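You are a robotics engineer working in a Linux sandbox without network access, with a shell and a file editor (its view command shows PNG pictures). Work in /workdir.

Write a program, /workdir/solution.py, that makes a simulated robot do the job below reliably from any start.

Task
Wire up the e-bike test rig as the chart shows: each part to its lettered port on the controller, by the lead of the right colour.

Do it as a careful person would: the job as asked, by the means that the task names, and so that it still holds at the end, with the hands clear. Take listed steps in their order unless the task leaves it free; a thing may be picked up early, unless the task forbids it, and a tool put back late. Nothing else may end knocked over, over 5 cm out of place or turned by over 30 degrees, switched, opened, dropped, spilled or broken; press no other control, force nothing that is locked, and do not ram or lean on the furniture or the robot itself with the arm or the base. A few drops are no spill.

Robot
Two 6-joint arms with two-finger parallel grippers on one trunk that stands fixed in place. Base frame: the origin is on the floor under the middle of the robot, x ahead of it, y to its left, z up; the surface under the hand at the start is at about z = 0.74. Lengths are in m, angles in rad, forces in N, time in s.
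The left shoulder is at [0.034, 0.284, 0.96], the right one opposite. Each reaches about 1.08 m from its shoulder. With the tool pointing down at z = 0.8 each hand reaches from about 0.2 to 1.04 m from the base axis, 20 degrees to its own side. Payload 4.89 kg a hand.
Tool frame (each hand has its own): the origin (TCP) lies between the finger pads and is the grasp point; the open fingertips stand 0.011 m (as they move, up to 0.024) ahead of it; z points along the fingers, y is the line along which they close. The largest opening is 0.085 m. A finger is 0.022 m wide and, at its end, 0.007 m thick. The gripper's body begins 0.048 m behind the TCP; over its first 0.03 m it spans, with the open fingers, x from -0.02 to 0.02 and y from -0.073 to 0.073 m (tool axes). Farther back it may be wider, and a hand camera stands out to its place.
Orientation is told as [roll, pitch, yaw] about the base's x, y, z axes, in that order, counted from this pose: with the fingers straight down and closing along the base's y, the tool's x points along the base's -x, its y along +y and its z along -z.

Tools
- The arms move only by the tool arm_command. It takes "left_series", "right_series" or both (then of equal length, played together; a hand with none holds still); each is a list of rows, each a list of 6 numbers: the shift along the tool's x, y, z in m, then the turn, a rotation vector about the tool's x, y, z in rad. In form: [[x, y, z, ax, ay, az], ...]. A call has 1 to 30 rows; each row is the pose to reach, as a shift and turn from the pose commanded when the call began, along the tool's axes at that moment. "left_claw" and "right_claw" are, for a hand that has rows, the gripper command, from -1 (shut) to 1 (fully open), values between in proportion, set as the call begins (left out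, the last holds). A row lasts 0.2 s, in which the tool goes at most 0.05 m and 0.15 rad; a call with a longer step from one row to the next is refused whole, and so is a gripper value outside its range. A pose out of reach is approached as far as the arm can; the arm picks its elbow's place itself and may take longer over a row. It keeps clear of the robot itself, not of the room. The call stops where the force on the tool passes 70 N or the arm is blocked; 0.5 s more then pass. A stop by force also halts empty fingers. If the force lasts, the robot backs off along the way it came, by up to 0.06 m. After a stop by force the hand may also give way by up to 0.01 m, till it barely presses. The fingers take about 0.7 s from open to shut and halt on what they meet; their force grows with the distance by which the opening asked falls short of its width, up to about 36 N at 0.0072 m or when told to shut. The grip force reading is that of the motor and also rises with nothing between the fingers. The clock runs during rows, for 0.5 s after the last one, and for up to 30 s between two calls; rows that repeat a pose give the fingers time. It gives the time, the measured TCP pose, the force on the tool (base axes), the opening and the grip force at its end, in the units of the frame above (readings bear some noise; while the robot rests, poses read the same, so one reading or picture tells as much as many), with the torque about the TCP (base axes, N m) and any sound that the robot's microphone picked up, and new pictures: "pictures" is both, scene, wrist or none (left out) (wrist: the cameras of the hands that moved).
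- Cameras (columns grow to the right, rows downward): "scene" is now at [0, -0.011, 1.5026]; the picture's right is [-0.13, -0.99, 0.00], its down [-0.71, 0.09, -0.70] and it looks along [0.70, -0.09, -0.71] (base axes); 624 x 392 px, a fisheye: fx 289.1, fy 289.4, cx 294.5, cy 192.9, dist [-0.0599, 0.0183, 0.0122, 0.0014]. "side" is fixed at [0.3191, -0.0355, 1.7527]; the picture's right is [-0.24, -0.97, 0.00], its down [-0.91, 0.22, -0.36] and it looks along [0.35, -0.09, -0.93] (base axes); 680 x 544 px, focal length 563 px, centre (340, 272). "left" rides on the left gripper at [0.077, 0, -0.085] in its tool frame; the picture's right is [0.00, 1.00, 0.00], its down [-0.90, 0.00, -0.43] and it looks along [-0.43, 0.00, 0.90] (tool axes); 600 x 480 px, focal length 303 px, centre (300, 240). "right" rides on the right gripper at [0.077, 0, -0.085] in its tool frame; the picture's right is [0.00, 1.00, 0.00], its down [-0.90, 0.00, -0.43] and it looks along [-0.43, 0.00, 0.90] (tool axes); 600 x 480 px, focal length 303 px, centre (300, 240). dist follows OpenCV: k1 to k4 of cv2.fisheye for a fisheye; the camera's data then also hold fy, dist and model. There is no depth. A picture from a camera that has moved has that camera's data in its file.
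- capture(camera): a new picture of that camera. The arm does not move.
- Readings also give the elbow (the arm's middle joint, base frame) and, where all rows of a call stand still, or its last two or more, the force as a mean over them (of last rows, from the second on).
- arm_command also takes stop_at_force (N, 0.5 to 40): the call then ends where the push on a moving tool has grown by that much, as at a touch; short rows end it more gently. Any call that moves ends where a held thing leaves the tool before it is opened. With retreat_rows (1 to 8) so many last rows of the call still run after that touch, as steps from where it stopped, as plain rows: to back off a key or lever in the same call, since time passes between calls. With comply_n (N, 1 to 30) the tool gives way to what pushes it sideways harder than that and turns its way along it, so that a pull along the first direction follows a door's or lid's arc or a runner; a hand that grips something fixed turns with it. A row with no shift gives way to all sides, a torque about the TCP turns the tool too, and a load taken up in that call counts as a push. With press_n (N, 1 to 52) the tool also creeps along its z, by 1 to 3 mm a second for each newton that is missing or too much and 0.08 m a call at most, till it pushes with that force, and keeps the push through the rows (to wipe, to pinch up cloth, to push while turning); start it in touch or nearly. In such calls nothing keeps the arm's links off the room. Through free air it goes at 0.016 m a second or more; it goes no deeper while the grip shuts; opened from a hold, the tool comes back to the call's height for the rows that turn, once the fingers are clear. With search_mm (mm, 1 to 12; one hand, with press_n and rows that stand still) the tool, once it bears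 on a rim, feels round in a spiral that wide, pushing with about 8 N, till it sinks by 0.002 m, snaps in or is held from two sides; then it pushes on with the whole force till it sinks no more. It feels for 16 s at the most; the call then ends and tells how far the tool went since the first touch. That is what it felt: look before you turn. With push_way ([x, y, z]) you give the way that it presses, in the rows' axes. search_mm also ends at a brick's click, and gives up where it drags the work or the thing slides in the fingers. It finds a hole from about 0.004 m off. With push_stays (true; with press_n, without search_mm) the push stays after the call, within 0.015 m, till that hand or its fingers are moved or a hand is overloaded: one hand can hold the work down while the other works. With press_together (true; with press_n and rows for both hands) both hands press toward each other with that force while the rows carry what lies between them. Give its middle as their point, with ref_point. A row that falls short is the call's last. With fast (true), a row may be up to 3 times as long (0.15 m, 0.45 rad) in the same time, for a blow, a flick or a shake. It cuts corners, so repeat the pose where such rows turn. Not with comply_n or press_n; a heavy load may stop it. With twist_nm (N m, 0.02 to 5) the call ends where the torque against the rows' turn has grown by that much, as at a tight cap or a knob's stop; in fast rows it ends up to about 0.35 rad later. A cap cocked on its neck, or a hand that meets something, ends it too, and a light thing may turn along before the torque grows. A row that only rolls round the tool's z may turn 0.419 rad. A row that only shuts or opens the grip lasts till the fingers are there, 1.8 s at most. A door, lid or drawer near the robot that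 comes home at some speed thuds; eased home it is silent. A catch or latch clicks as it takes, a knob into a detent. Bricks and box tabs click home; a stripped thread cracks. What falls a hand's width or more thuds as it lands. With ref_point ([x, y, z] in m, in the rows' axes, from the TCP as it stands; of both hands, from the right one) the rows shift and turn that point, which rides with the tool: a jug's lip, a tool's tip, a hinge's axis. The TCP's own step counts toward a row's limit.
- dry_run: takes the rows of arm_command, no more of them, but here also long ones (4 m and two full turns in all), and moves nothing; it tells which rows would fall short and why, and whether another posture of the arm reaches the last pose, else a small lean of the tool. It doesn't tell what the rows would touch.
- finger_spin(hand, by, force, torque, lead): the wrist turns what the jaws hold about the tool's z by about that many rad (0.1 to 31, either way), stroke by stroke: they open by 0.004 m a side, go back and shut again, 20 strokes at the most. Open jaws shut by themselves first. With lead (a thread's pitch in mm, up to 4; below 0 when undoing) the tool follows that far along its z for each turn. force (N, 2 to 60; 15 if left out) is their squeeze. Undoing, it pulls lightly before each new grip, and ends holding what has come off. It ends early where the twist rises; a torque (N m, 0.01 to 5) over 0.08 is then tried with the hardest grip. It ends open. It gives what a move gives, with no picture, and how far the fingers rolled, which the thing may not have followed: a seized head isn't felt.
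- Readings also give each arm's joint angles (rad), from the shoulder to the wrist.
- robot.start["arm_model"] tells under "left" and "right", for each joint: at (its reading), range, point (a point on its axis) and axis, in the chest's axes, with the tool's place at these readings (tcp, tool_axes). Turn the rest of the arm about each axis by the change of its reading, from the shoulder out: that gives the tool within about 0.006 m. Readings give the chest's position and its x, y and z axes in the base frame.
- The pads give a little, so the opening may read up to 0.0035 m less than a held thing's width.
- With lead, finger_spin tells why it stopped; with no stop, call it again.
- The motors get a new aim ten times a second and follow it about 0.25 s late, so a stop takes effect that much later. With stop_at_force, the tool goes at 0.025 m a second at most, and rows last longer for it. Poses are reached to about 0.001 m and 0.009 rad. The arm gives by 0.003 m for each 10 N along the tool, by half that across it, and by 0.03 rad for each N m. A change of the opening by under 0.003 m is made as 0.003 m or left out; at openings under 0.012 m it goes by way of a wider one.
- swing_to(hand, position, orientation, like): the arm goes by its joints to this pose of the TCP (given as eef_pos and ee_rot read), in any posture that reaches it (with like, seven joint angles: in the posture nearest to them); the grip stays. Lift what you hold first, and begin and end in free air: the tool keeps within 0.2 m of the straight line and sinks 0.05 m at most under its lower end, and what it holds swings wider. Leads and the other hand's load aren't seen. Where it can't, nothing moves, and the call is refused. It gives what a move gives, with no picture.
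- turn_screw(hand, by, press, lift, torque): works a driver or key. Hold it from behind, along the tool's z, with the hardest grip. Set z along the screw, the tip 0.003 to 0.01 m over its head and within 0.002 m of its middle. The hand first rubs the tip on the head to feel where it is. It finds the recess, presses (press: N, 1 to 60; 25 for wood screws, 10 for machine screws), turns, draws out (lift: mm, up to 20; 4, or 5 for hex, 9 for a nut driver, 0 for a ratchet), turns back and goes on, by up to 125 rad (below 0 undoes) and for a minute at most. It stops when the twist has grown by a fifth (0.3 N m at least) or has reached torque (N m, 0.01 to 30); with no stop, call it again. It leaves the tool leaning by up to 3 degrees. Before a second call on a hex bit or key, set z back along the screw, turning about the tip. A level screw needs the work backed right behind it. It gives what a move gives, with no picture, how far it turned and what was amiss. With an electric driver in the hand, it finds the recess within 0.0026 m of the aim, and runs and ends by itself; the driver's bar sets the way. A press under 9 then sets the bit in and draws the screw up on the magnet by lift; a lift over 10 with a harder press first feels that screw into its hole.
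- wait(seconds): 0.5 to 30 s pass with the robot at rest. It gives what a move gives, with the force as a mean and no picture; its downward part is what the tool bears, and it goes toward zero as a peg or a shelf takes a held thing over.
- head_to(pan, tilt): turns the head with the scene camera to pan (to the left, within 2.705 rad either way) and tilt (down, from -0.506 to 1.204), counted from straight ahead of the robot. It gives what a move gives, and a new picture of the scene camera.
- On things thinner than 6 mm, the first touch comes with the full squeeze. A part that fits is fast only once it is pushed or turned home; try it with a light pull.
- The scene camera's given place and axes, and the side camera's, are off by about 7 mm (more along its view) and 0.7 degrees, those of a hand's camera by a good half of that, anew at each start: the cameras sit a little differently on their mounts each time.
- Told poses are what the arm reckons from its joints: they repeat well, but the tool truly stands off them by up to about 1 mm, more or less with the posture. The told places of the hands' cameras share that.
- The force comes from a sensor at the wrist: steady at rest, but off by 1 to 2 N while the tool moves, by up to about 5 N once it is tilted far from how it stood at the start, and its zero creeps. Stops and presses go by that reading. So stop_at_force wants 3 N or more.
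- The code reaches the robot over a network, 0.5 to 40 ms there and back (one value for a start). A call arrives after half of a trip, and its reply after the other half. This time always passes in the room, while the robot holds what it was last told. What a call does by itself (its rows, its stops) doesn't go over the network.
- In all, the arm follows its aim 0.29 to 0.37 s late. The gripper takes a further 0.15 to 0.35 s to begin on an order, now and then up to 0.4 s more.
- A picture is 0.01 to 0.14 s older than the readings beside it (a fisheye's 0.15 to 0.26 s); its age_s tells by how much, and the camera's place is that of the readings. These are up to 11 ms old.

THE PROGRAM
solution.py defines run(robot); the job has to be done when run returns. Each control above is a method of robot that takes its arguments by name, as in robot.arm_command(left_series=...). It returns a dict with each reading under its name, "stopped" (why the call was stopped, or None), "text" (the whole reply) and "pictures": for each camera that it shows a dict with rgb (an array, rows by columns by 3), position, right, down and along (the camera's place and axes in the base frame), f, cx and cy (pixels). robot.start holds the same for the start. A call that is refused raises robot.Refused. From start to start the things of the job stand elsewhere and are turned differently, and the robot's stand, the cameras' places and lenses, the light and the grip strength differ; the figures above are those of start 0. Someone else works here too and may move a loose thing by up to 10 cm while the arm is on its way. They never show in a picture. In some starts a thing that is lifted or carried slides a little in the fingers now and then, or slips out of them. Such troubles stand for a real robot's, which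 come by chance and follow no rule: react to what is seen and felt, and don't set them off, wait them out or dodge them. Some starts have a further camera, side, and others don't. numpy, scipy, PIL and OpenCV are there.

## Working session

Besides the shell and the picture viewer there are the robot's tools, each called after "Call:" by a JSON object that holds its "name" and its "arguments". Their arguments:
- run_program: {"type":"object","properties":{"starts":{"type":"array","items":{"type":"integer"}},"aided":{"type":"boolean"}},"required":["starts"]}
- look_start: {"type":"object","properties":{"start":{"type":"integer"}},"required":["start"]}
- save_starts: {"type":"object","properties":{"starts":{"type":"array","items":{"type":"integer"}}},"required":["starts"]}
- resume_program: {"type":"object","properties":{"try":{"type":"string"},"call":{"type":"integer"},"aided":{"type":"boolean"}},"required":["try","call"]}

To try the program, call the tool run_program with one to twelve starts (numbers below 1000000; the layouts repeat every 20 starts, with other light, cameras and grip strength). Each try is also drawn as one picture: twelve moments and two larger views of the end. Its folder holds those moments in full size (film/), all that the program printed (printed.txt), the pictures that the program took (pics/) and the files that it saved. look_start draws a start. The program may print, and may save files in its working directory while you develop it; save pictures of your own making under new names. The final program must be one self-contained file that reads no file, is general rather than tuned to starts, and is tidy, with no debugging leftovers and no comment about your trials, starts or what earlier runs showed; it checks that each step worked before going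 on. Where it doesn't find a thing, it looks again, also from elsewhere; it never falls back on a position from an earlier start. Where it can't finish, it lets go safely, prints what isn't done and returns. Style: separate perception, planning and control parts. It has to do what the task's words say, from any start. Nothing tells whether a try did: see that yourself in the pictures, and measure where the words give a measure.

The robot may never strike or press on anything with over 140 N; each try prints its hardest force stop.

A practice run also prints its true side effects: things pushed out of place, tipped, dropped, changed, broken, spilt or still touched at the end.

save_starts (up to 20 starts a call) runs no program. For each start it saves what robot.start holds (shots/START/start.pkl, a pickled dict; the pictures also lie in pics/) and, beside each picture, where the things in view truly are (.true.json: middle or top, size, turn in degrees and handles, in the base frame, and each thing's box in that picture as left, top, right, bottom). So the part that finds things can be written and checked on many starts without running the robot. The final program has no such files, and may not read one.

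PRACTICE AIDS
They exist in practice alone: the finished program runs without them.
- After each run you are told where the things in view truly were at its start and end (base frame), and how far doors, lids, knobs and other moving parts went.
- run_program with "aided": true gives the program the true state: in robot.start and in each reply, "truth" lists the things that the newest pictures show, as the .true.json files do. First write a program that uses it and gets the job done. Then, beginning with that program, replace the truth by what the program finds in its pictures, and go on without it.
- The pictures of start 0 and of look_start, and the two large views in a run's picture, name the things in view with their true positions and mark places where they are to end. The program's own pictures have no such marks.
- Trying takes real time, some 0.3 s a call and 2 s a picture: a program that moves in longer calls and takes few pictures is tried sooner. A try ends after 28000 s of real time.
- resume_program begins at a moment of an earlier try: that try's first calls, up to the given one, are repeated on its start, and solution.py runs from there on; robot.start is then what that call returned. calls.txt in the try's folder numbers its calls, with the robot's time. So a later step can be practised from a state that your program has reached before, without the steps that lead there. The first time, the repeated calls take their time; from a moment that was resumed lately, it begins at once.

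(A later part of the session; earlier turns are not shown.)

```bash
cd /workdir; cat src/20_leads.py
```

```text
# =============================================================================================
# Perception: the leads
# =============================================================================================

# Each lead's tint against the mat: log(red / green) and log(blue / green).
TINTS = {"green": (-0.73, -0.50), "yellow": (0.35, -1.33), "red": (1.34, 0.01),
         "blue": (-0.36, 0.77), "purple": (0.72, 0.95), "white": (0.17, 0.10)}
TRACE_STEP = 0.004


@dataclass
class Plug:
    colour: str
    middle: np.ndarray
    yaw: float
    score: float = 0.0

    @property
    def axis(self):
        return heading(self.yaw)

    def point(self, ahead, left=0.0, up=0.0):
        ahead, left, up = (np.asarray(a, float)[..., None] for a in (ahead, left, up))
        return self.middle + ahead * self.axis + left * heading(self.yaw + np.pi / 2) + up * UP


def seated_plug(rig, socket, colour=None):
    return Plug(colour, rig.point(BODY_HALF, SOCKET_OFFSETS[socket], SOCKET_HEIGHT), rig.yaw)


class Sight:
    """A view, with maps (0 to 1) of how much each pixel looks like each lead or like a plug's boot."""

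    def __init__(self, view, rig, gripper_open=True):
        self.view, self.rig = view, rig
        self.clear = view.clear_of_gripper() if gripper_open else np.ones(view.rgb.shape[:2], np.uint8)
        floor = rig.local(view.on_level(view.pixel_grid(), rig.table_z))
        self.mat = (floor[..., 0] > 0.008) & (floor[..., 0] < 0.55) & (np.abs(floor[..., 1]) < 0.6)
        self.mat &= self.clear > 0
        self.maps = self._colour_maps()

    def _colour_maps(self):
        smooth = cv2.GaussianBlur(self.view.rgb.astype(np.float32), (0, 0), 0.7)
        logs = np.log(smooth + 8)
        tint = logs[..., [0, 2]] - logs[..., 1:2]
        lit = self.mat & (smooth[..., 1] > 45)
        tint -= np.median(tint[lit], axis=0) if lit.sum() > 500 else np.float32([-0.1, -0.19])
        grey = smooth.mean(-1)
        small = cv2.resize(grey, None, fx=0.25, fy=0.25, interpolation=cv2.INTER_AREA).astype(np.uint8)
        ground = cv2.resize(cv2.medianBlur(small, 21), grey.shape[::-1]).astype(np.float32)
        lightness = np.log((grey + 4) / (ground + 4))
        strength = np.linalg.norm(tint, axis=-1)
        maps = {}
        for colour, own in TINTS.items():
            full = np.linalg.norm(own)
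            along = tint @ np.float32(own) / full
            agreement = along / (strength + 1e-6)
            if colour == "white":
                maps[colour] = (ramp(tint.mean(-1), 0.035, 0.085) * ramp(lightness, 0.0, 0.2)
                                * ramp(strength, 0.45, 0.35) * self.mat)
            else:
                maps[colour] = ramp(along, max(0.22, 0.2 * full), 0.55 * full) * ramp(agreement, 0.90, 0.96)
        maps["lead"] = np.max(list(maps.values()), axis=0)
        maps["boot"] = ramp(lightness, -0.35, -0.75) * ramp(strength, 0.6, 0.4)
        maps["seen"] = self.clear
        return {name: (values * self.clear).astype(np.float32) for name, values in maps.items()}

    def shows(self, name, points):
        return self.view.sample(self.maps[name], points)


def _patch(aheads, lefts):
    return np.array(list(itertools.product(aheads, lefts))).T


BODY_PATCH = _patch(np.linspace(-0.011, 0.011, 9), np.linspace(-0.005, 0.005, 5))
FLANK_PATCH = _patch(np.linspace(-0.011, 0.011, 7), [-0.0095, 0.0095])
BOOT_PATCH = _patch([-0.018, -0.020, -0.022], [-0.0015, 0.0, 0.0015])
CORD_PATCH = _patch([-0.028, -0.032, -0.036], [-0.001, 0.001])
PIN_PATCH = _patch([0.020, 0.023, 0.027], [-0.004, 0.0, 0.004])


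def plug_likeness(sight, colour, middles, yaws):
    """About 1 for the poses (arrays that broadcast) at which the picture shows such a plug."""
    middles, yaws = np.asarray(middles)[..., None, :], np.asarray(yaws)[..., None, None]
    axis = np.cos(yaws) * [1, 0, 0] + np.sin(yaws) * [0, 1, 0]
    side = np.cross(UP, axis)

    def mean(name, patch):
        return sight.shows(name, middles + patch[0][:, None] * axis + patch[1][:, None] * side).mean(-1)

    return (0.65 * mean(colour, BODY_PATCH) + 0.2 * mean("boot", BOOT_PATCH) + 0.15 * mean(colour, CORD_PATCH)
            - 0.3 * mean(colour, FLANK_PATCH) - 0.2 * mean(colour, PIN_PATCH))


def outline_mismatch(sight, plug):
    """How badly the silhouette of the plug's body fits its colour's map; 0 for a perfect fit."""
    view = sight.view
    ray = plug.middle - view.eye
    ray /= np.linalg.norm(ray)
    side = np.cross(plug.axis, ray)
    side /= np.linalg.norm(side)
    top = np.cross(plug.axis, side)
    top *= np.sign(top @ -ray)
    behind = np.sign(plug.axis @ ray)
    aheads = np.linspace(-0.011, 0.011, 12)[:, None] * plug.axis
    arcs = np.radians([-70, -55, -40, -25, 0, 25, 40, 55, 70])[:, None]
    rims = PLUG_RADIUS * (np.cos(arcs) * top + np.sin(arcs) * side)
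    near = rims[[0, 1, 2, 6, 7, 8]]
    near = near - 2 * (near @ top)[:, None] * top
    edges = [(aheads + PLUG_RADIUS * side, side), (aheads - PLUG_RADIUS * side, -side),
             (rims + behind * BODY_HALF * plug.axis, behind * plug.axis),
             (near - behind * BODY_HALF * plug.axis, -behind * plug.axis)]
    steps = np.array([0.0004, 0.0010, 0.0018])[:, None, None]
    contrast = [(sight.shows(plug.colour, plug.middle + edge - steps * outward)
                 - sight.shows(plug.colour, plug.middle + edge + steps * outward)).mean()
                for edge, outward in edges]
    return 1 - float(np.mean(contrast))


def refine_plug(sight, plug):
    def moved(x):
        return Plug(plug.colour, plug.middle + [x[0], x[1], 0], wrap(plug.yaw + 60 * x[2]), plug.score)

    fit = minimize(lambda x: outline_mismatch(sight, moved(x)), np.zeros(3), method="Nelder-Mead",
                   options={"initial_simplex": np.vstack([np.zeros(3), 0.0012 * np.eye(3)]),
                            "xatol": 5e-5, "fatol": 1e-3})
    return moved(fit.x) if np.abs(fit.x).max() < 0.006 else plug


class Scene:
    """The sights' maps seen from straight above, each cell from the sight that has it best."""

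    STEP = 0.0012
    OUTS, LEFTS = np.arange(-0.01, 0.55, STEP), np.arange(-0.6, 0.65, STEP)

    def __init__(self, sights, rig):
        self.sights, self.rig = sights, rig
        outs, lefts = np.meshgrid(self.OUTS, self.LEFTS, indexing="ij")
        self.places = rig.point(outs, lefts, np.full_like(outs, 0.004))
        pixels = [sight.view.project(self.places).astype(np.float32) for sight in sights]

        def from_above(name):
            return [cv2.remap(sight.maps[name], at, None, cv2.INTER_LINEAR) for sight, at in zip(sights, pixels)]

        slants = [np.linalg.norm((self.places - sight.view.eye)[..., :2], axis=-1)
                  + 10 * (1 - ndimage.minimum_filter(seen, 9)) + 10 * (1 - seen)
                  for sight, seen in zip(sights, from_above("seen"))]
        self.source = np.argmin(slants, axis=0)
        self.maps = {name: np.choose(self.source, from_above(name)) for name in sights[0].maps}

    def sample(self, image, points):
        local = self.rig.local(points)
        cells = (local[..., :2].reshape(-1, 2) - [self.OUTS[0], self.LEFTS[0]]) / self.STEP
        return ndimage.map_coordinates(image, cells.T, order=1).reshape(local.shape[:-1])

    def shows(self, name, points):
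        return self.sample(self.maps[name], points)


def find_plugs(scene, colour, seated, least=0.5):
    """The plugs of a colour that lie on the table, the clearest first; seated ones are left out."""
    filled = cv2.GaussianBlur(scene.maps[colour], (0, 0), 0.004 / scene.STEP)
    peaks = np.argwhere((filled > 0.5) & (filled == ndimage.maximum_filter(filled, 9)))
    nudges = np.array([(0.002 * a, 0.002 * b, PLUG_RADIUS - 0.004) for a in range(-4, 5) for b in range(-4, 5)])
    yaws = np.radians(np.arange(-180, 180, 10))
    found = []
    for peak in sorted(map(tuple, peaks), key=lambda peak: -filled[peak])[:10]:
        sight, middles = scene.sights[scene.source[peak]], scene.places[peak] + nudges
        scores = plug_likeness(sight, colour, middles[:, None], yaws[None])
        i, j = np.unravel_index(scores.argmax(), scores.shape)
        shadows = [sight.view.on_level(sight.view.project(seated_plug(scene.rig, socket).point([-0.025, -0.012, 0])),
                                       middles[i, 2]) for socket in seated]
        if (scores[i, j] > least and scene.rig.local(middles[i])[0] > 0.012
                and all(np.linalg.norm(shadow - middles[i], axis=1).min() > 0.009 for shadow in shadows)):
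            found.append((Plug(colour, middles[i], yaws[j], float(scores[i, j])), sight))
    kept = []
    for plug, sight in sorted(found, key=lambda pair: -pair[0].score):
        if all(np.linalg.norm(plug.point(ahead) - other.point(ahead)) > apart
               for other in kept for ahead, apart in ((0.0, 0.011), (-0.019, 0.008))):
            kept.append(refine_plug(sight, plug))
    return kept


@dataclass
class Lead:
    """A lead that isn't wired yet.

    Its cord runs from the first of its loose plugs to the other end, as points and as the way
    (yaw, not wrapped) in which it goes on at each.
    """
    colour: str
    plugs: list
    cord: np.ndarray
    ways: np.ndarray
    under: set = field(default_factory=set)

    @property
    def body(self):
        """Points along all of the lead."""
        return np.concatenate([self.cord, *(plug.point(np.linspace(BOOT_END, PIN_END, 12)) for plug in self.plugs)])


def trace_cord(scene, plug, end):
    """Follows a plug's cord, under others too, for its whole length and to its other plug if that is known."""
    own = cv2.GaussianBlur(scene.maps[plug.colour], (0, 0), 0.8)
    hidden = np.maximum.reduce([scene.maps["lead"], scene.maps["boot"], 1 - scene.maps["seen"]])
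    fitness = np.maximum(own, 0.4 * hidden)
    bends = np.array([-0.36, -0.22, -0.11, -0.04, 0.0, 0.04, 0.11, 0.22, 0.36])
    places, ways, scores = plug.point([BOOT_END], 0, CORD_RADIUS - PLUG_RADIUS), np.array([plug.yaw + np.pi]), np.zeros(1)
    history, best = [(places, ways, None)], (-np.inf, 0, 0)
    for step in range(1, round(1.06 * CORD_LENGTH / TRACE_STEP)):
        parents = np.repeat(np.arange(len(ways)), len(bends))
        bend = np.tile(bends, len(ways))
        ways = ways[parents] + bend
        places = places[parents] + TRACE_STEP * np.stack([np.cos(ways), np.sin(ways), 0 * ways], -1)
        scores = scores[parents] + scene.sample(fitness, places) - 0.6 - 1.5 * bend ** 2
        order = np.argsort(-scores)
        states = np.round(np.column_stack([places[order, :2] / 0.002, ways[order] / 0.15])) @ [1e6, 1e3, 1]
        keep = order[np.sort(np.unique(states, return_index=True)[1])[:400]]
        places, ways, scores = places[keep], ways[keep], scores[keep]
        history.append((places, ways, parents[keep]))
        totals = scores - 100 * abs(step * TRACE_STEP - CORD_LENGTH)
        if end is not None:
            totals = totals - 400 * np.linalg.norm((places - end.point(BOOT_END))[:, :2], axis=1)
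            totals = totals - 3 * np.abs(wrap(ways - end.yaw))
        if step * TRACE_STEP > 0.8 * CORD_LENGTH:
            best = max(best, (totals.max(), step, totals.argmax()))
    _, last, index = best
    path = []
    for places, ways, parents in history[last::-1]:
        path.append((places[index], ways[index]))
        index = None if parents is None else parents[index]
    return tuple(np.array(column[::-1]) for column in zip(*path))


def without_specks(image):
    """A map without the patches that are too small to be part of a lead, such as a plug's shiny pin."""
    labels, _ = ndimage.label(image > 0.2)
    return image * (np.bincount(labels.ravel()) > 90)[labels] * (labels > 0)


def mark_covered(scene, leads):
    """Notes for each lead the colours of the others that show on top of it."""
    for colour in TINTS:
        top = without_specks(scene.maps[colour])
        boots = [plug.point(-0.0185) for plug in leads[colour].plugs] if colour in leads else []
        for lead in leads.values():
            points = np.concatenate([*np.linspace(lead.cord[:-1], lead.cord[1:], 4, endpoint=False),
                                     *(plug.point(np.arange(BOOT_END, 0.011, 0.001)) for plug in lead.plugs)])
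            foreign = scene.sample(top, points)
            if boots:
                foreign += scene.shows("boot", points) * (gap_between(points, np.array(boots)) < 0.004)
            if colour != lead.colour and ramp(foreign - scene.shows(lead.colour, points), 0.1, 0.5).sum() > 1.5:
                lead.under.add(colour)


def find_leads(scene, chart, seated):
    """The leads that are not wired yet and of which a loose plug shows, by colour."""
    leads = {}
    for colour, sockets in chart.items():
        fixed = [socket for socket in sockets if socket in seated]
        plugs = find_plugs(scene, colour, fixed)[:2 - len(fixed)] if len(fixed) < 2 else []
        if plugs:
            ends = plugs[1:] + [seated_plug(scene.rig, socket) for socket in fixed] + [None]
            leads[colour] = Lead(colour, plugs, *trace_cord(scene, plugs[0], ends[0]))
    mark_covered(scene, leads)
    return leads


def find_cord(scene, colour, spot, yaw):
    """The middle of a piece of cord that lies across or near a spot, along yaw; None if there is none."""
    shifts = np.arange(-0.008, 0.0081, 0.0005)
    middles = spot + shifts[:, None] * heading(yaw + np.pi / 2)
    pieces = middles[:, None] + np.linspace(-0.009, 0.009, 10)[:, None] * heading(yaw)
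    fits = ndimage.gaussian_filter1d(scene.shows(colour, pieces).mean(1), 2) - 10 * np.abs(shifts)
    return middles[fits.argmax()] if fits.max() > 0.35 else None


def plug_in_socket(sights, rig, socket, colour):
    """How far a plug of that colour stands out from being home in a socket; None if none is in it."""
    prouds = np.arange(-0.003, 0.0101, 0.0005)
    home = seated_plug(rig, socket, colour)
    sight = min(sights, key=lambda sight: np.linalg.norm(sight.view.eye - home.middle)
                + 1 - sight.shows("seen", home.point([BODY_HALF, BOOT_END])).min())

    def mean(name, aheads, lefts, up):
        ahead, left = _patch(aheads, lefts)
        return sight.shows(name, home.point(ahead - prouds[:, None], left, up)).mean(-1)

    body = mean(colour, np.linspace(-0.011, 0.011, 9), [-0.003, 0.0, 0.003], 0.0055)
    boot = mean("boot", np.linspace(-0.0225, -0.0145, 9), [-0.001, 0.0, 0.001], 0.003)
    best = (body + boot).argmax()
    DEBUG_LEADS[:] = body[best], boot[best], prouds[best]
    return float(prouds[best]) if body[best] > 0.4 else None
```

```bash
cd /workdir; cat src/40_plan.py
```

```text
# =============================================================================================
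# Planning: where a hand can be
# =============================================================================================

SIGNS = {"left": 1, "right": -1}
FINGER_LENGTH = 0.0245
FINGER_THICKNESS = 0.007
PAD_HALF_WIDTH = 0.011
WRIST_RANGE = 2.92
WALL_LEFT = -0.607
TILTS = (0.0, 0.15, 0.3)


def arm_posture(side, pose):
    """The way that the arm points at a pose, how far it is stretched (1 is straight), and its wrist's outer joint."""
    sign, fingers = SIGNS[side], pose.axes[:, 2]
    base = np.array([0.06, 0.42 * sign, 0.96])
    wrist = pose.place - 0.242 * fingers - base
    distance = max(np.hypot(wrist[0], wrist[1]), 0.134)
    azimuth = bearing(wrist) + sign * np.arcsin(0.133 / distance)
    lean = np.arctan2(fingers @ heading(azimuth), -fingers[2])
    ahead, up = np.sqrt(distance ** 2 - 0.133 ** 2) - 0.1 * np.cos(lean), wrist[2] - 0.1 * np.sin(lean)
    return azimuth, np.hypot(ahead, up) / 0.817, base + ahead * heading(azimuth) + up * UP


def gripper_outline(gap):
    """Points on the outside of the gripper and its camera, in the tool's frame."""
    sections = [(0.011, gap / 2 + 0.007, 0.024), (0.0135, gap / 2 + 0.014, -0.013),
                (0.0135, gap / 2 + 0.032, -0.028), (0.02, 0.067, -0.062), (0.045, 0.045, -0.09)]
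    points = [(x * i, y * j, z) for x, y, z in sections for i in (1, -1) for j in (1, -1)]
    return np.array(points + [(0.10, 0.03 * j, -0.075) for j in (1, -1)])


def pose_is_free(side, rig, pose, gap=0.02):
    """Whether the arm reaches a pose with ease, clear of the rig and of the wall beside it."""
    azimuth, stretch, joint = arm_posture(side, pose)
    if not 0.25 < stretch < 0.965 or abs(pose.yaw - azimuth) > WRIST_RANGE or rig.local(joint)[1] < WALL_LEFT + 0.075:
        return False
    out, left, height = rig.local(pose.place + gripper_outline(gap) @ pose.axes.T).T
    limit = np.select([height < 0.012, height < RIG_FACE_HEIGHT + 0.004, height < 0.13], [0.010, 0.002, -0.012], -0.1)
    return bool(np.all((out > limit) | (np.abs(left) > RIG_HALF_LENGTH + 0.01)))


def viewing_pose(mount, target, distance, yaw, dip):
    """The tool's pose at which its camera looks down by dip at a target that shows under the fingers."""
    eye = Pose(target - distance * (np.cos(dip) * heading(yaw) - np.sin(dip) * UP), yaw, dip - 1.30)
    return eye.shifted(-eye.axes @ mount.place)


def survey_pose(side, rig, out=0.12, left=0.19):
    return Pose(rig.point(out, left * SIGNS[side], 0.30), rig.yaw, 0.15)


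def parking_pose(side, rig):
    return Pose(rig.point(0.28, 0.55 if side == "left" else -0.37, 0.32), rig.yaw)


# =============================================================================================
# Planning: how to grip
# =============================================================================================

LOW_TIPS, HIGH_TIPS = 0.0018, 0.0047
HINDERED = 4.0


@dataclass
class Grip:
    """A grip from above: the spot under the pads' middle, the opening, and the fingertips' height."""
    spot: np.ndarray
    yaw: float
    gap: float
    tips: float
    cost: float = 0.0

    def pose(self, rig, tilt):
        tip = Pose(np.array([*self.spot[:2], rig.table_z + self.tips + PAD_HALF_WIDTH * np.sin(tilt)]), self.yaw, -tilt)
        return tip.shifted(-FINGER_LENGTH * tip.axes[:, 2])


@dataclass
class Hold:
    """A held plug: its middle in the tool's frame, and the tool's pitch at which it lies level."""
    middle: np.ndarray
    pitch: float

    @staticmethod
    def of(plug, pose):
        return Hold(pose.axes.T @ (plug.middle - pose.place) * [1, 0, 1], pose.pitch)

    def pose(self, middle, yaw):
        """The tool's pose at which the plug lies level at a place, pointing along yaw."""
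        return Pose(middle - tool_axes(yaw, self.pitch) @ self.middle, yaw, self.pitch)


def finger_room(spot, yaw, gap, plugs):
    """The least distance between the fingers that come down round a spot and some plugs."""
    room, radii = 1.0, np.array([0.004] * 2 + [PLUG_RADIUS] * 9 + [0.003] * 2)
    for plug in plugs:
        raised = plug.middle[2] - spot[2] > 0.015
        spine = plug.point(np.linspace(BOOT_END + 0.005, PIN_END - 0.005, 13)) - spot
        along = np.abs(spine @ heading(yaw)) - PAD_HALF_WIDTH
        across = np.abs(spine @ heading(yaw + np.pi / 2)) - gap / 2 - FINGER_THICKNESS - 0.008 * raised
        room = min(room, (np.hypot(np.maximum(along, 0), np.maximum(across, 0)) - radii).min())
    return room


def hindrance(scene, colour, spot, yaw, gap, width, plugs):
    """For a grip on something of a width: how much cord (0 to 1) is in the fingers' way, and the grip's cost."""
    def area(name, lefts):
        ahead, left = _patch(np.arange(-0.013, 0.0131, 0.002), lefts)
        points = spot + ahead[:, None] * heading(yaw) + left[:, None] * heading(yaw + np.pi / 2)
        return scene.shows(name, points).sum() * 3e-6

    flanks = np.arange(width / 2 + 0.0025, gap / 2 + FINGER_THICKNESS + 0.002, 0.0015)
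    beside = ramp(area("lead", [*flanks, *-flanks]), 5e-6, 6e-5)
    over = sum(area(other, np.arange(-0.003, 0.0031, 0.0015)) for other in TINTS if other != colour)
    room = finger_room(spot, yaw, gap, plugs)
    return beside, 1.5 * beside + 6 * ramp(over, 1e-5, 3e-5) + ramp(room, 0.003, 0.0) + 6 * ramp(room, -0.001, -0.003)


def plug_grip(scene, plug, others):
    """The grip on a plug that is the least hindered by other plugs and by cords."""
    grips = []
    for (ahead, ahead_cost), (gap, gap_cost) in itertools.product(
            ((-0.005, 0.0), (-0.002, 0.4), (-0.011, 0.4)), ((0.026, 0.0), (0.019, 0.3))):
        spot = plug.point(ahead)
        beside, cost = hindrance(scene, plug.colour, spot, plug.yaw, gap, 2 * PLUG_RADIUS, others)
        grips.append(Grip(spot, plug.yaw, gap, HIGH_TIPS if beside > 0.1 else LOW_TIPS, cost + ahead_cost + gap_cost))
    return min(grips, key=lambda grip: grip.cost)


def cord_grip(scene, lead, index, plugs):
    """The grip on a lead's cord at one of its points, with the fingertips down on the table."""
    piece = lead.cord[index - 2:index + 3]
    spot, yaw = piece.mean(0), wrap(2 * bearing(piece[-1] - piece[0])) / 2
    beside, cost = hindrance(scene, lead.colour, spot, yaw, 0.018, 0.008, plugs)
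    unseen = 1 - scene.shows(lead.colour, piece).min()
    return Grip(spot, yaw, 0.018, 0.0, cost + 3 * beside + 2 * ramp(unseen, 0.5, 0.8))


def free_spot(scene, near, usable):
    """A plug's place on the table, near a given one, that has no lead round it and passes a test."""
    rig = scene.rig
    outs, lefts = np.meshgrid(np.arange(0.07, 0.36, 0.015), np.arange(-0.39, 0.42, 0.015))
    spots = rig.point(outs.ravel(), lefts.ravel(), np.full(outs.size, PLUG_RADIUS))
    taken = scene.maps["lead"] + 1 - scene.maps["seen"]
    clutter = scene.sample(cv2.GaussianBlur(taken, (0, 0), 0.018 / scene.STEP), spots)
    order = np.argsort(np.linalg.norm(spots - near, axis=1) + 5 * clutter)
    return next((spot for spot in spots[order] if usable(spot)), spots[order[0]])


# =============================================================================================
# Planning: what to do next
# =============================================================================================

@dataclass
class Seating:
    """To take a plug with one hand and push it into a socket."""
    plug: Plug
    grip: Grip
    side: str
    tilt: float
    socket: int
    cost: float


@dataclass
class Dragging:
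    """To take a lead by its cord and draw it over the table, till the grip is at the goal."""
    colour: str
    grip: Grip
    side: str
    tilt: float
    goal: Grip
    cost: float


def finished_bow(rig, sockets):
    """Points that fill the bow which a wired lead makes in front of its two sockets."""
    first, second = SOCKET_OFFSETS[list(sockets)]
    angles = np.linspace(0, np.pi, 50)
    lefts = first + (second - first) * (1 - np.cos(angles)) / 2
    outs = min((depth * np.abs(np.sin(angles)) ** 0.8 for depth in np.arange(0.03, 0.2, 0.005)),
               key=lambda outs: abs(np.hypot(np.diff(outs), np.diff(lefts)).sum() - CORD_LENGTH))
    outs = np.linspace(0, outs + BODY_HALF - BOOT_END, 25)
    return rig.point(outs, lefts + 0 * outs, 0 * outs).reshape(-1, 3)


def dragged_shapes(points, index, goals):
    """For each goal, where a chain of points ends up when one of them is drawn straight to it."""
    shapes = np.repeat(points[None], len(goals), 0)
    links = np.linalg.norm(np.diff(points, axis=0), axis=1)
    for share in np.linspace(0, 1, 25)[1:]:
        shapes[:, index] = points[index] + share * (goals - points[index])
        for i, leader in [(i, i - 1) for i in range(index + 1, len(points))] + [(i, i + 1) for i in range(index)][::-1]:
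            link = shapes[:, i] - shapes[:, leader]
            shapes[:, i] = shapes[:, leader] + link * links[min(i, leader)] / (np.linalg.norm(link, axis=1, keepdims=True) + 1e-9)
    return shapes


class Planner:
    """Chooses the next step so that no lead is ever pulled through under another."""

    def __init__(self, scene, leads, chart, seated, failed_spots):
        self.scene, self.rig, self.leads, self.chart, self.seated = scene, scene.rig, leads, chart, seated
        self.failed_spots = failed_spots
        self.bows = {colour: finished_bow(self.rig, sockets) for colour, sockets in chart.items()}
        self.plugs = [plug for lead in leads.values() for plug in lead.plugs]
        self.plugs += [seated_plug(self.rig, socket) for socket in seated]

    def empty_sockets(self, colour):
        return [socket for socket in self.chart[colour] if socket not in self.seated]

    def is_begun(self, colour):
        return len(self.empty_sockets(colour)) == 1

    def failure_cost(self, grip):
        return 5 * sum(np.linalg.norm(grip.spot - spot) < 0.015 for spot in self.failed_spots)

    def pairings(self, lead):
        """Which plug goes to which socket, and which way round it must turn, to leave no loop in the cord."""
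        empty, first, rig_yaw = self.empty_sockets(lead.colour), lead.plugs[0], self.rig.yaw
        turning = lead.ways[-1] - lead.ways[0] - wrap(lead.ways[-1] - rig_yaw)
        if len(empty) == 2:
            first_is_left = turning + wrap(first.yaw - rig_yaw) > 0
            return list(zip(lead.plugs, empty if first_is_left else empty[::-1]))
        bow_turning = np.pi if empty[0] == self.chart[lead.colour][0] else -np.pi
        yaw = rig_yaw - (turning - bow_turning)
        return [(replace(first, yaw=yaw if abs(yaw) < 1.4 * np.pi else first.yaw), empty[0])]

    def hand_for(self, poses_at, gap):
        """The hand and the least tilt that serve for all the poses that a function gives for a tilt, or None."""
        for tilt in TILTS:
            poses = poses_at(tilt)
            left = np.mean([self.rig.local(pose.place)[1] for pose in poses])
            for side in sorted(SIGNS, key=lambda side: -left * SIGNS[side]):
                if all(pose_is_free(side, self.rig, pose, gap) for pose in poses):
                    return side, tilt
        return None

    def seating(self, plug, socket, absent=None):
        """How to seat a plug, were the absent one not there; None if it is hindered or out of reach."""
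        others = [other for other in self.plugs
                  if not any(np.array_equal(other.middle, known.middle) for known in (plug, absent or plug))]
        grip = plug_grip(self.scene, plug, others)

        def poses_at(tilt):
            pose = grip.pose(self.rig, tilt)
            return pose, Hold.of(plug, pose).pose(seated_plug(self.rig, socket).middle, self.rig.yaw)

        hand = self.hand_for(poses_at, grip.gap)
        cost = grip.cost + self.failure_cost(grip) + 3 * ramp(plug.score, 0.7, 0.5)
        return Seating(plug, grip, *hand, socket, cost) if hand and cost < HINDERED else None

    def first_seating(self, lead):
        """The best plug of a lead to seat now; None unless all of its plugs can be seated from where they lie."""
        pairs = self.pairings(lead)
        if self.is_begun(lead.colour):
            return self.seating(*pairs[0])
        jobs = []
        for (plug, socket), (mate, mate_socket) in itertools.permutations(pairs, 2):
            job = self.seating(plug, socket)
            if job and self.seating(mate, mate_socket, absent=plug):
                out, left, _ = self.rig.local(mate.middle)
                buried = ramp(out, 0.10, 0.07) * ramp(abs(left - SOCKET_OFFSETS[socket]), 0.045, 0.03)
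                job.cost += 3 * buried + 12 * max(np.linalg.norm(mate.middle - self.rig.socket(socket)) - 0.15, 0)
                jobs.append(job)
        return min(jobs, key=lambda job: job.cost, default=None)

    def dragging(self, colour, options):
        """The cheapest of some (cost, grip, goal) that a hand can do, or None."""
        for cost, grip, goal in sorted(options, key=lambda option: option[0]):
            for flip in (0.0, -np.pi * np.sign(grip.yaw)):
                ends = [replace(end, yaw=end.yaw + flip) for end in (grip, goal)]
                hand = self.hand_for(lambda tilt: [end.pose(self.rig, tilt) for end in ends], grip.gap)
                if hand:
                    return Dragging(colour, ends[0], *hand, ends[1], cost)
        return None

    def cord_grips(self, lead, wanted, count):
        """The best grips, with their points' numbers, on a lead's cord near the wanted point."""
        grips = [(cord_grip(self.scene, lead, index, self.plugs), index) for index in range(4, len(lead.cord) - 4, 2)]
        for grip, index in grips:
            grip.cost += self.failure_cost(grip) + 20 * TRACE_STEP * abs(index - wanted)
            grip.cost += 5 * (self.hand_for(lambda tilt: [grip.pose(self.rig, tilt)], grip.gap) is None)
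        return sorted(grips, key=lambda pair: pair[0].cost)[:count]

    def pulling_back(self, lead):
        """To draw a loose lead by its middle to where no other lead lies or will lie."""
        rig, options = self.rig, []
        others = np.concatenate([other.body for other in self.leads.values() if other is not lead] + [[rig.middle]])
        bows = np.concatenate([bow for colour, bow in self.bows.items() if colour != lead.colour])
        sockets_left = SOCKET_OFFSETS[list(self.chart[lead.colour])].mean()
        for grip, index in self.cord_grips(lead, len(lead.cord) // 2, 2):
            outs, lefts = np.meshgrid(np.arange(0.30, 0.50, 0.02), rig.local(grip.spot)[1] + np.arange(-0.18, 0.19, 0.03))
            goals = rig.point(outs.ravel(), lefts.ravel(), np.full(outs.size, CORD_RADIUS))
            spine = np.concatenate([lead.plugs[0].point([0.018, 0.003, -0.012]), lead.cord[index % 3::3],
                                    lead.cord[-1] + np.outer([0.012, 0.027, 0.042], heading(lead.ways[-1]))])
            trailed = bearing(spine[[0, -1]].mean(0) - grip.spot)
            for goal, shape in zip(goals, dragged_shapes(spine, 3 + index // 3, goals)):
                ends, way = rig.local(shape[[0, -1]]), np.linalg.norm(goal - grip.spot)
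                trails = bearing(shape[[0, -1]].mean(0) - goal)
                near_others = ramp(gap_between(shape, others), 0.035, 0.015)
                cost = (grip.cost + 5 * ramp(gap_between(shape, bows).min(), 0.045, 0.01)
                        + near_others.max() + near_others[[0, 1, 2, -3, -2, -1]].max() + way + 5 * ramp(way, 0.06, 0.03)
                        + 10 * max(ends[:, 0].max() - 0.19, 0) + 3 * abs(ends[:, 1].mean() - sockets_left)
                        + 0.7 * abs(wrap(trails - rig.yaw)) + 5 * ramp(np.abs(ends[:, 1]).max(), 0.37, 0.42))
                options.append((cost, grip, replace(grip, spot=goal, yaw=grip.yaw + wrap(trails - trailed))))
        return self.dragging(lead.colour, options)

    def shifting(self, lead):
        """To move a lead's first plug, by the cord just behind it, to where it can be gripped."""
        rig, options = self.rig, []
        plug = self.pairings(lead)[0][0]
        taken = np.maximum.reduce([self.scene.maps[colour] for colour in TINTS if colour != lead.colour])
        clutter = cv2.GaussianBlur(taken, (0, 0), 0.014 / self.scene.STEP)
        mates = np.array([lead.cord[-1], *(mate.middle for mate in lead.plugs[1:])])
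        for (grip, _), way, angle, share in itertools.product(self.cord_grips(lead, 6, 2), (0.04, 0.08, 0.13),
                                                              np.radians(np.arange(0, 360, 30)), (0.0, 0.5)):
            swing, goal = share * (rig.yaw - plug.yaw), grip.spot + way * heading(angle)
            middle = goal + turn(swing * UP) @ (plug.middle - grip.spot)
            out, left, _ = rig.local(middle)
            backward = -heading(angle) @ plug.axis
            cost = (grip.cost + 25 * self.scene.sample(clutter, middle) + 4 * way + 2 * (1 - backward) * bool(lead.under)
                    + 0.5 * abs(plug.yaw + swing - rig.yaw) + 0.3 * abs(swing) + 3 * ramp(out, 0.12, 0.06)
                    + 3 * ramp(gap_between(middle, mates), 0.05, 0.025) + 5 * ramp(abs(left), 0.36, 0.41)
                    + 9 * ramp(np.linalg.norm(middle - lead.cord[-1]), 0.27, CORD_LENGTH) + 9 * (out > 0.45))
            options.append((cost, grip, replace(grip, spot=goal, yaw=grip.yaw + swing)))
        return self.dragging(lead.colour, options)

    def blockers(self):
        """For each lead, the loose ones that lie on it or where it will lie when it is wired."""
        loose = {colour for colour in self.leads if not self.is_begun(colour)}
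        return {colour: (lead.under & loose) | {other for other in loose - {colour} - self.lying_under(colour)
                                                if gap_between(self.leads[other].body, self.bows[colour]).min() < 0.018}
                for colour, lead in self.leads.items()}

    def lying_under(self, colour):
        """The loose leads that a begun lead already lies on: it is too late to move them first."""
        return {other for other, lead in self.leads.items() if colour in lead.under and self.is_begun(colour)}

    def to_move(self, colours, gone):
        """Those leads, and all loose ones on top of them, but for the ones that are gone."""
        colours = set(colours) - gone
        for _ in self.leads:
            colours |= {top for colour in colours for top in self.leads[colour].under
                        if top in self.leads and not self.is_begun(top)} - gone
        return colours

    def next_job(self):
        """The first step of the order of wiring that needs the fewest leads moved out of the way."""
        blockers = self.blockers()
        seatings = {colour: self.first_seating(lead) for colour, lead in self.leads.items()}
        trapped = {colour for colour, lead in self.leads.items()
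                   if any(top not in self.leads or self.is_begun(top) for top in lead.under)}

        def effort(order):
            gone, total = set(), 0.0
            for rank, colour in enumerate(order):
                moved = self.to_move(blockers[colour], gone) - {colour}
                stuck = colour not in gone and (seatings[colour] is None or colour in trapped)
                total += (len(moved) + stuck) * (1 + 0.3 * (rank == 0)) + 2 * rank * self.is_begun(colour)
                gone |= moved | {colour}
            return total + (0.05 * seatings[order[0]].cost if seatings[order[0]] else 0.0)

        firsts = dict.fromkeys(order[0] for order in sorted(itertools.permutations(self.leads), key=effort))
        for colour in firsts:
            for other in sorted(self.to_move(blockers[colour], {colour}), key=lambda other: len(self.leads[other].under)):
                if job := self.pulling_back(self.leads[other]):
                    return job
            lead = self.leads[colour]
            if seatings[colour] and (colour not in trapped or self.is_begun(colour)):
                return seatings[colour]
            lies_back = min(self.rig.local(plug.middle)[0] for plug in lead.plugs) > 0.2 and colour not in trapped
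            job = self.shifting(lead) if self.is_begun(colour) or lies_back else self.pulling_back(lead)
            if job or seatings[colour]:
                return job or seatings[colour]
        return None
```

```bash
cd /workdir; cat src/50_control.py src/60_job.py dbg.py
```

```text
# =============================================================================================
# Control: the hands
# =============================================================================================

MAX_ROWS = 30
WIDEST_GAP = 0.085


class Hand:
    """One arm's latest readings, its camera's mount, and where the rig is by its own reckoning."""

    def __init__(self, side, start):
        self.side = side
        self.read(start)
        picture = start["pictures"][side]
        axes = np.array([picture["right"], picture["down"], picture["along"]]).T
        self.told_mount = Mount(self.tool.T @ (picture["position"] - self.tcp), self.tool.T @ axes)
        self.mount = self.told_mount
        self.rig = None

    def read(self, reply):
        roll, pitch, yaw = reply[f"{self.side}_ee_rot"]
        joints = reply[f"{self.side}_joint angles"]
        wound = SIGNS[self.side] * (joints[-1] - joints[0])
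        self.tcp = np.array(reply[f"{self.side}_eef_pos"])
        self.tool = tool_axes(yaw, pitch, roll)
        self.pose = Pose(self.tcp, wound + wrap(yaw - wound), pitch)
        self.force = np.array(reply[f"{self.side}_contact_force"])
        self.gap = reply[f"{self.side}_finger_gap"]

    def view(self, reply):
        picture = reply["pictures"][self.side]
        axes = np.array([picture["right"], picture["down"], picture["along"]]).T
        centre = np.array([picture["cx"], picture["cy"]]) - 0.5
        return View(picture["rgb"], picture["f"], centre, self.tcp, axes @ self.told_mount.axes.T, self.mount)

    def steps_through(self, poses, stride, least=1):
        """At least so many poses, no more than a row apart, that lead from here through the given ones."""
        legs = list(itertools.pairwise([self.pose, *poses]))
        counts = [int(np.ceil(max(np.linalg.norm(end.place - start.place) / stride,
                                  np.hypot(end.yaw - start.yaw, end.pitch - start.pitch) / 0.13, 1)))
                  for start, end in legs]
        counts[-1] += max(least - sum(counts), 0)
        return [start.toward(end, i / count) for (start, end), count in zip(legs, counts) for i in range(1, count + 1)]


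class Arms:
    """Plays paths, given in the base frame, on one or both hands."""

    def __init__(self, robot):
        self.robot = robot
        self.hands = {side: Hand(side, robot.start) for side in SIGNS}
        self.reply = robot.start
        self.pops = 0

    def command(self, **arguments):
        self.reply = self.robot.arm_command(**arguments)
        for hand in self.hands.values():
            hand.read(self.reply)
        self.pops += self.heard("pop")
        return self.reply

    def heard(self, sound):
        return any(sound in line for line in self.reply["text"].splitlines() if line.startswith("heard"))

    def follow(self, paths, stride=0.04, gap=None, settle=1, look=False, **options):
        """Leads each hand through its list of poses; False if the move was stopped."""
        count = max(len(hand.steps_through(poses, stride)) for hand, poses in paths.items())
        steps = {hand: hand.steps_through(poses, stride, count) + poses[-1:] * settle for hand, poses in paths.items()}
        origins = {hand: (hand.tcp, hand.tool) for hand in paths}
        for first in range(0, count + settle, MAX_ROWS):
            arguments = dict(options)
            for hand, poses in steps.items():
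                (place, axes), rows = origins[hand], poses[first:first + MAX_ROWS]
                arguments[f"{hand.side}_series"] = [
                    [*(axes.T @ (pose.place - place)).tolist(),
                     *Rotation.from_matrix(axes.T @ pose.axes).as_rotvec().tolist()] for pose in rows]
                if gap is not None:
                    arguments[f"{hand.side}_claw"] = 2 * gap / WIDEST_GAP - 1
                origins[hand] = rows[-1].place, rows[-1].axes
            if look and first + MAX_ROWS >= count + settle:
                arguments["pictures"] = "wrist"
            if self.command(**arguments)["stopped"]:
                return False
        return True

    def move(self, hand, *poses, **options):
        return self.follow({hand: list(poses)}, **options)

    def set_gap(self, hand, gap):
        self.command(**{f"{hand.side}_series": [[0.0] * 6], f"{hand.side}_claw": 2 * gap / WIDEST_GAP - 1})

    def look(self, poses):
        """The views of hands, with open fingers, from their poses or from where they were stopped."""
        if not self.follow({hand: [pose] for hand, pose in poses.items()}, gap=WIDEST_GAP, settle=2, look=True):
            self.follow({hand: [hand.pose] for hand in poses}, look=True)
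        return {hand: hand.view(self.reply) for hand in poses}

    def press(self, hand, way, force, rocks=(0.0,) * 10, **options):
        """Pushes along a way while the tool rocks about its y, then eases off; True if something snapped in."""
        rows = [[0.0, 0.0, 0.0, 0.0, float(rock), 0.0] for rock in rocks]
        self.command(**{f"{hand.side}_series": rows}, press_n=force, push_way=(hand.tool.T @ way).tolist(), **options)
        snapped = self.heard("snap")
        note("push", options, snapped, hand.rig.local(hand.tcp), hand.force, self.reply["stopped"])
        self.move(hand, hand.pose.shifted(0.0003 * min(hand.force @ way, 0) * way), settle=0)
        return snapped or self.heard("snap")


# =============================================================================================
# Control: the job
# =============================================================================================

CARRY_HEIGHT = 0.068
CLEAR_HEIGHT = 0.15
PUSH_FORCE = 20
ROCKING = 0.03 * np.array([1, 2, 3, 4, 4, 3, 1, 0, -1, -2, -3, -4, -4, -3, -1, 0])
MAX_ROUNDS = 45


class Unfinished(Exception):
    """The job can't go on."""


class Wiring:
    def __init__(self, robot):
        self.arms = Arms(robot)
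        self.hands = list(self.arms.hands.values())
        self.rig = None
        self.chart = {}
        self.seated = set()
        self.failed_spots = []

    # --- Looking ---

    def look_with_both(self, pose_of):
        """Both cameras' views from the poses that a function gives for their hands."""
        return self.arms.look({hand: pose_of(hand) for hand in self.hands})

    def bring_alone(self, hand, pose):
        """Brings one hand to a pose while the other makes room."""
        self.arms.follow({each: [pose if each is hand else parking_pose(each.side, self.rig)] for each in self.hands},
                         gap=WIDEST_GAP, settle=0)

    def look_with_one(self, hand, pose):
        self.bring_alone(hand, pose)
        return self.arms.look({hand: pose})[hand]

    def view_sockets(self, left, distance, yaw, dip):
        rig = self.rig
        return self.look_with_both(lambda hand: viewing_pose(
            hand.mount, rig.point(0, left * SIGNS[hand.side], SOCKET_HEIGHT), distance, rig.yaw + yaw, dip))

    def survey(self, stations=((0.11, 0.19), (0.30, 0.19))):
        """The table in front of the rig, from stations (out, to the side) that both cameras visit."""
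        sights = [Sight(view, hand.rig) for station in stations for hand, view in
                  self.look_with_both(lambda hand: survey_pose(hand.side, self.rig, *station)).items()]
        return Scene(sights, self.rig)

    def look_closely(self, hand, job):
        pose = job.grip.pose(hand.rig, job.tilt).shifted((CLEAR_HEIGHT - FINGER_LENGTH) * UP)
        return Scene([Sight(self.look_with_one(hand, pose), hand.rig)], hand.rig)

    # --- Getting to know the room ---

    def locate_rig(self):
        for x, y, z, pitch in ((0.60, 0.17, 0.95, -0.6), (0.66, 0.17, 0.92, -0.5), (0.52, 0.25, 0.98, -0.6)):
            views = self.look_with_both(lambda hand: Pose(np.array([x, y * SIGNS[hand.side] - 0.03, z]), 0.0, pitch))
            self.rig = find_rig(list(views.values()))
            if self.rig:
                return
        raise Unfinished("the rig wasn't found")

    def feel_table(self, hand, scene):
        """The table's height as this hand feels it at a free spot; None if it felt nothing."""
        rig = self.rig

        def touching(spot):
            return Grip(spot, rig.yaw, 0.016, 0.0).pose(rig, 0.0)

        pose = touching(free_spot(scene, rig.point(0.15, 0.2 * SIGNS[hand.side], 0),
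                                  lambda spot: pose_is_free(hand.side, rig, touching(spot))))
        self.bring_alone(hand, pose.shifted(0.12 * UP))
        touched = not self.descend(hand, pose, 0.016, 0.02)
        table_z = hand.tcp[2] - FINGER_LENGTH
        note("table", hand.side, touched, table_z)
        self.arms.move(hand, pose.shifted(CLEAR_HEIGHT * UP))
        return table_z if touched else None

    def read_chart(self, label_views):
        rig = self.rig
        for hand, distance in zip(self.hands * 2, (0.40, 0.40, 0.34, 0.46)):
            view = self.look_with_one(hand, viewing_pose(hand.mount, chart_point(rig, 0.0, 0.18), distance, rig.yaw, 0.5))
            chart = read_chart(view, label_views, rig)
            note("chart", chart, DEBUG_LEADS)
            if chart:
                return chart
            label_views = label_views + list(self.view_sockets(distance - 0.18, 0.2, 0.0, 0.6).values())
        raise Unfinished("the chart couldn't be read")

    def prepare(self):
        self.locate_rig()
        views = [self.view_sockets(*aim) for aim in ((0.20, 0.25, 0.55, 0.72), (0.21, 0.22, 0.0, 0.62),
                                                     (0.20, 0.25, -0.55, 0.72))]
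        views.append(self.look_with_both(lambda hand: survey_pose(hand.side, self.rig)))
        scene = Scene([Sight(view, self.rig) for view in views[-1].values()], self.rig)
        for hand in self.hands:
            table_z = self.feel_table(hand, scene)
            hand.mount, hand.rig, sightings = calibrate([pair[hand] for pair in views], self.rig, table_z)
            note("cal", hand.side, (hand.mount.place - hand.told_mount.place) * 1000, hand.rig, sightings)
        self.rig = Rig(np.mean([hand.rig.middle for hand in self.hands], axis=0),
                       np.mean([hand.rig.yaw for hand in self.hands]))
        self.chart = self.read_chart([view.with_mount(hand.mount) for pair in views[:3] for hand, view in pair.items()])

    # --- Handling ---

    def descend(self, hand, pose, gap, beyond=0.0):
        """Comes down gently on a pose, or a little beyond it; False if something stopped the fingers."""
        self.arms.move(hand, pose.shifted(0.048 * UP), gap=gap, settle=2)
        return (self.arms.move(hand, pose.shifted(0.008 * UP), stop_at_force=6, settle=0)
                and self.arms.move(hand, pose.shifted(-beyond * UP), stride=0.0018, stop_at_force=4.5))

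    def take(self, hand, grip, tilt, widths):
        """Comes down on a grip and shuts the fingers; if they don't hold a thing of that width, they rise again."""
        pose, on_table = grip.pose(hand.rig, tilt), grip.tips == 0
        self.descend(hand, pose, grip.gap, 0.003 * on_table)
        short = hand.tcp[2] - pose.place[2]
        deep_enough = short < 0.002 if on_table else short < max(HIGH_TIPS - grip.tips, 0) + 0.001
        if deep_enough:
            self.arms.set_gap(hand, 0.0)
        note("take", grip, short, hand.gap, hand.force)
        if deep_enough and widths[0] < hand.gap < widths[1]:
            return True
        self.failed_spots.append(grip.spot)
        self.let_go(hand)
        return False

    def let_go(self, hand):
        """Opens the fingers a little and rises clear."""
        if hand.gap < 0.018:
            self.arms.set_gap(hand, 0.021)
        self.arms.move(hand, hand.pose.shifted(0.04 * UP), stride=0.015, settle=0)
        self.arms.move(hand, hand.pose.shifted((hand.rig.table_z + CLEAR_HEIGHT - hand.tcp[2]) * UP), settle=0)

    def drag(self, job):
        hand = self.arms.hands[job.side]
        spot = find_cord(self.look_closely(hand, job), job.colour, job.grip.spot, job.grip.yaw)
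        if spot is None:
            self.failed_spots.append(job.grip.spot)
            return "gone"
        if not self.take(hand, replace(job.grip, spot=spot), job.tilt, (0.001, 0.0065)):
            return "missed"
        goal = job.goal.pose(hand.rig, job.tilt)
        self.arms.move(hand, hand.pose.shifted(0.018 * UP), goal.shifted(0.018 * UP), goal.shifted(0.003 * UP), stride=0.015)
        self.let_go(hand)
        return "dragged"

    def push_home(self, hand, hold, socket):
        """Pushes the held plug into a socket, if need be feeling for it and rocking; True once it snaps in."""
        rig, arms = hand.rig, self.arms
        ready = hold.pose(rig.point(PIN_END + 0.004, SOCKET_OFFSETS[socket], SOCKET_HEIGHT), rig.yaw)
        pin = (hold.middle + ready.axes.T @ rig.inward * 0.019).tolist()
        for search in (0, 7):
            for _ in range(2):
                arms.move(hand, ready, stride=0.01)
            if search:
                snapped = arms.press(hand, rig.inward, PUSH_FORCE, (0.0,) * 3, search_mm=search)
            elif snapped := arms.press(hand, rig.inward, PUSH_FORCE):
                return True
            entered = rig.local(hand.tcp + hand.tool @ hold.middle)[0] < PIN_END - 0.003
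            if snapped or (entered and arms.press(hand, rig.inward, PUSH_FORCE + 2, ROCKING, ref_point=pin)):
                self.press_again(hand, socket, 0.001, -hold.pitch)
                return True
        return False

    def press_again(self, hand, socket, proud, tilt):
        """Takes a fresh grip on a plug that sticks in its socket, and pushes it straight home."""
        rig = hand.rig
        grip = Grip(seated_plug(rig, socket).point(-0.006 - proud), rig.yaw, 0.021, SOCKET_HEIGHT - 0.004)
        self.arms.set_gap(hand, grip.gap)
        self.arms.move(hand, grip.pose(rig, tilt), stride=0.005, stop_at_force=8)
        self.arms.set_gap(hand, 0.0)
        self.arms.press(hand, rig.inward, PUSH_FORCE, (0.0,) * 6)

    def put_down(self, hand, hold, job, scene):
        rig = hand.rig
        mate = next((rig.socket(socket) for socket in self.chart[job.plug.colour] if socket in self.seated), None)
        spot = free_spot(scene, rig.point(0.15, SOCKET_OFFSETS[job.socket], 0), lambda spot: (
            pose_is_free(hand.side, rig, hold.pose(spot, rig.yaw))
            and (mate is None or np.linalg.norm(spot - mate) < 0.8 * CORD_LENGTH)))
        pose = hold.pose(spot, rig.yaw)
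        back = hand.pose.shifted(-0.025 * rig.inward)
        self.arms.move(hand, back, back.shifted(0.035 * UP), pose.shifted(0.06 * UP), pose.shifted(0.025 * UP), stride=0.015)
        self.arms.move(hand, pose.shifted(0.001 * UP), stride=0.004, stop_at_force=5)

    def seat(self, job, table):
        hand, colour = self.arms.hands[job.side], job.plug.colour
        rig, offset = hand.rig, SOCKET_OFFSETS[job.socket]
        scene = self.look_closely(hand, job)
        plugs = [plug for other, sockets in self.chart.items() if not self.seated.issuperset(sockets)
                 for plug in find_plugs(scene, other, self.seated & set(sockets), 0.6)[:2]]
        plug = next((plug for plug in plugs if plug.colour == colour and plug.axis @ job.plug.axis > 0.85
                     and np.linalg.norm(plug.middle - job.plug.middle) < 0.015), None)
        if plug is None:
            self.failed_spots.append(job.grip.spot)
            return "gone"
        plug.yaw = job.plug.yaw + wrap(plug.yaw - job.plug.yaw)
        grip = plug_grip(scene, plug, [other for other in plugs if other is not plug]
                         + [seated_plug(rig, socket) for socket in self.seated])
        note("close", plug, grip)
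        if grip.cost >= HINDERED:
            self.failed_spots.append(job.grip.spot)
            return "hindered"
        if not self.take(hand, grip, job.tilt, (0.011, 0.0145)):
            return "missed"
        hold = Hold.of(plug, hand.pose)
        out, left, _ = rig.local(plug.middle)
        carried = self.arms.move(hand, hold.pose(rig.point(max(out, 0.045), left, CARRY_HEIGHT), plug.yaw),
                                 hold.pose(rig.point(0.05, offset, CARRY_HEIGHT), rig.yaw),
                                 hold.pose(rig.point(0.04, offset, SOCKET_HEIGHT + 0.004), rig.yaw), stride=0.02)
        result = "lost"
        if carried and hand.gap > 0.011 and self.push_home(hand, hold, job.socket):
            self.seated.add(job.socket)
            result = "seated"
        elif hand.gap > 0.011:
            self.put_down(hand, hold, job, table)
            result = "put down"
        self.let_go(hand)
        return result

    def inspect(self):
        sights = [Sight(view, hand.rig) for left in (0.26, 0.15) for hand, view in self.view_sockets(left, 0.24, 0.0, 1.15).items()]
        for colour, sockets in self.chart.items():
            for socket in sockets:
                note("inspect", colour, socket, socket in self.seated, plug_in_socket(sights, self.rig, socket, colour), DEBUG_LEADS)

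    def wire_up(self):
        for _ in range(MAX_ROUNDS):
            if len(self.seated) == 2 * len(self.chart):
                self.inspect()
                return
            scene = self.survey()
            leads = find_leads(scene, self.chart, self.seated)
            note("leads", sorted(self.seated), [(lead.colour, lead.plugs, lead.under) for lead in leads.values()])
            job = Planner(scene, leads, self.chart, self.seated, self.failed_spots).next_job() if leads else None
            if job is None:
                raise Unfinished("no plug within reach")
            note("job", job)
            result = self.seat(job, scene) if isinstance(job, Seating) else self.drag(job)
            note("result", result)
            self.fails = getattr(self, "fails", 0) + (result != "seated")
            if self.fails > 9 or self.arms.pops:
                raise Unfinished("fails")


def run(robot):
    wiring = Wiring(robot)
    try:
        wiring.prepare()
        wiring.wire_up()
    except Unfinished as trouble:
        print(f"Not done: {trouble}.")


import pickle as _pk, time as _tm
_LOG=[]; _REC=[]; _T=[0.0,0]; _T0=_tm.time()
np.set_printoptions(precision=4,suppress=True,linewidth=200)
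def _fmt(a):
    if isinstance(a,float): return f'{a:.4f}'
    if isinstance(a,Plug): return f'<{a.colour} {a.middle[0]:.4f} {a.middle[1]:.4f} {np.degrees(a.yaw):.0f}d s{a.score:.2f}>'
    if isinstance(a,Grip): return f'grip({a.spot[0]:.3f} {a.spot[1]:.3f} {np.degrees(a.yaw):.0f}d g{a.gap} t{a.tips} c{a.cost:.2f})'
    if hasattr(a,'__dataclass_fields__'): return '('+' '.join(_fmt(getattr(a,k)) for k in a.__dataclass_fields__)+')'
    if isinstance(a,(list,tuple)): return '['+' '.join(_fmt(x) for x in a)+']'
    return str(a)
def note(*a):
    with open('log.txt','a') as f: f.write(f'[{_T[1]} t{_T[0]:.0f} r{_tm.time()-_T0:.0f}] '+' '.join(_fmt(x) for x in a)+'\n')
class _Spy:
    def __init__(s,r): s._r=r; s.start=r.start; s.Refused=r.Refused
    def __getattr__(s,n):
        f=getattr(s._r,n)
        def g(**k):
            r=f(**k); _T[1]+=1; _T[0]=r.get('t',_T[0])
            ex=[l for l in r['text'].split('\n') if l.startswith('heard')]
            if ex and 'snap' not in ex[0] or r.get('stopped'): note('   !',ex,r.get('stopped'))
            return r
        return g
_view=Hand.view
def _v(self,reply):
    v=_view(self,reply); n=len(_REC)
    cv2.imwrite(f'v{n:03d}.png',v.rgb[...,::-1])
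    _REC.append(dict(n=n,call=_T[1],side=self.side,focal=v.focal,centre=v.centre,tcp=v.tcp,tool=v.tool,mount=(v.mount.place,v.mount.axes),gap=self.gap,
        rig=self.rig and (self.rig.middle,self.rig.yaw),truth=[t for t in reply.get('truth',[]) if 'plug' in t['name']]))
    _pk.dump(_REC,open('rec.pkl','wb')); note('   view',n,self.side)
    return v
Hand.view=_v
_run=run
def run(robot): _run(_Spy(robot))
```

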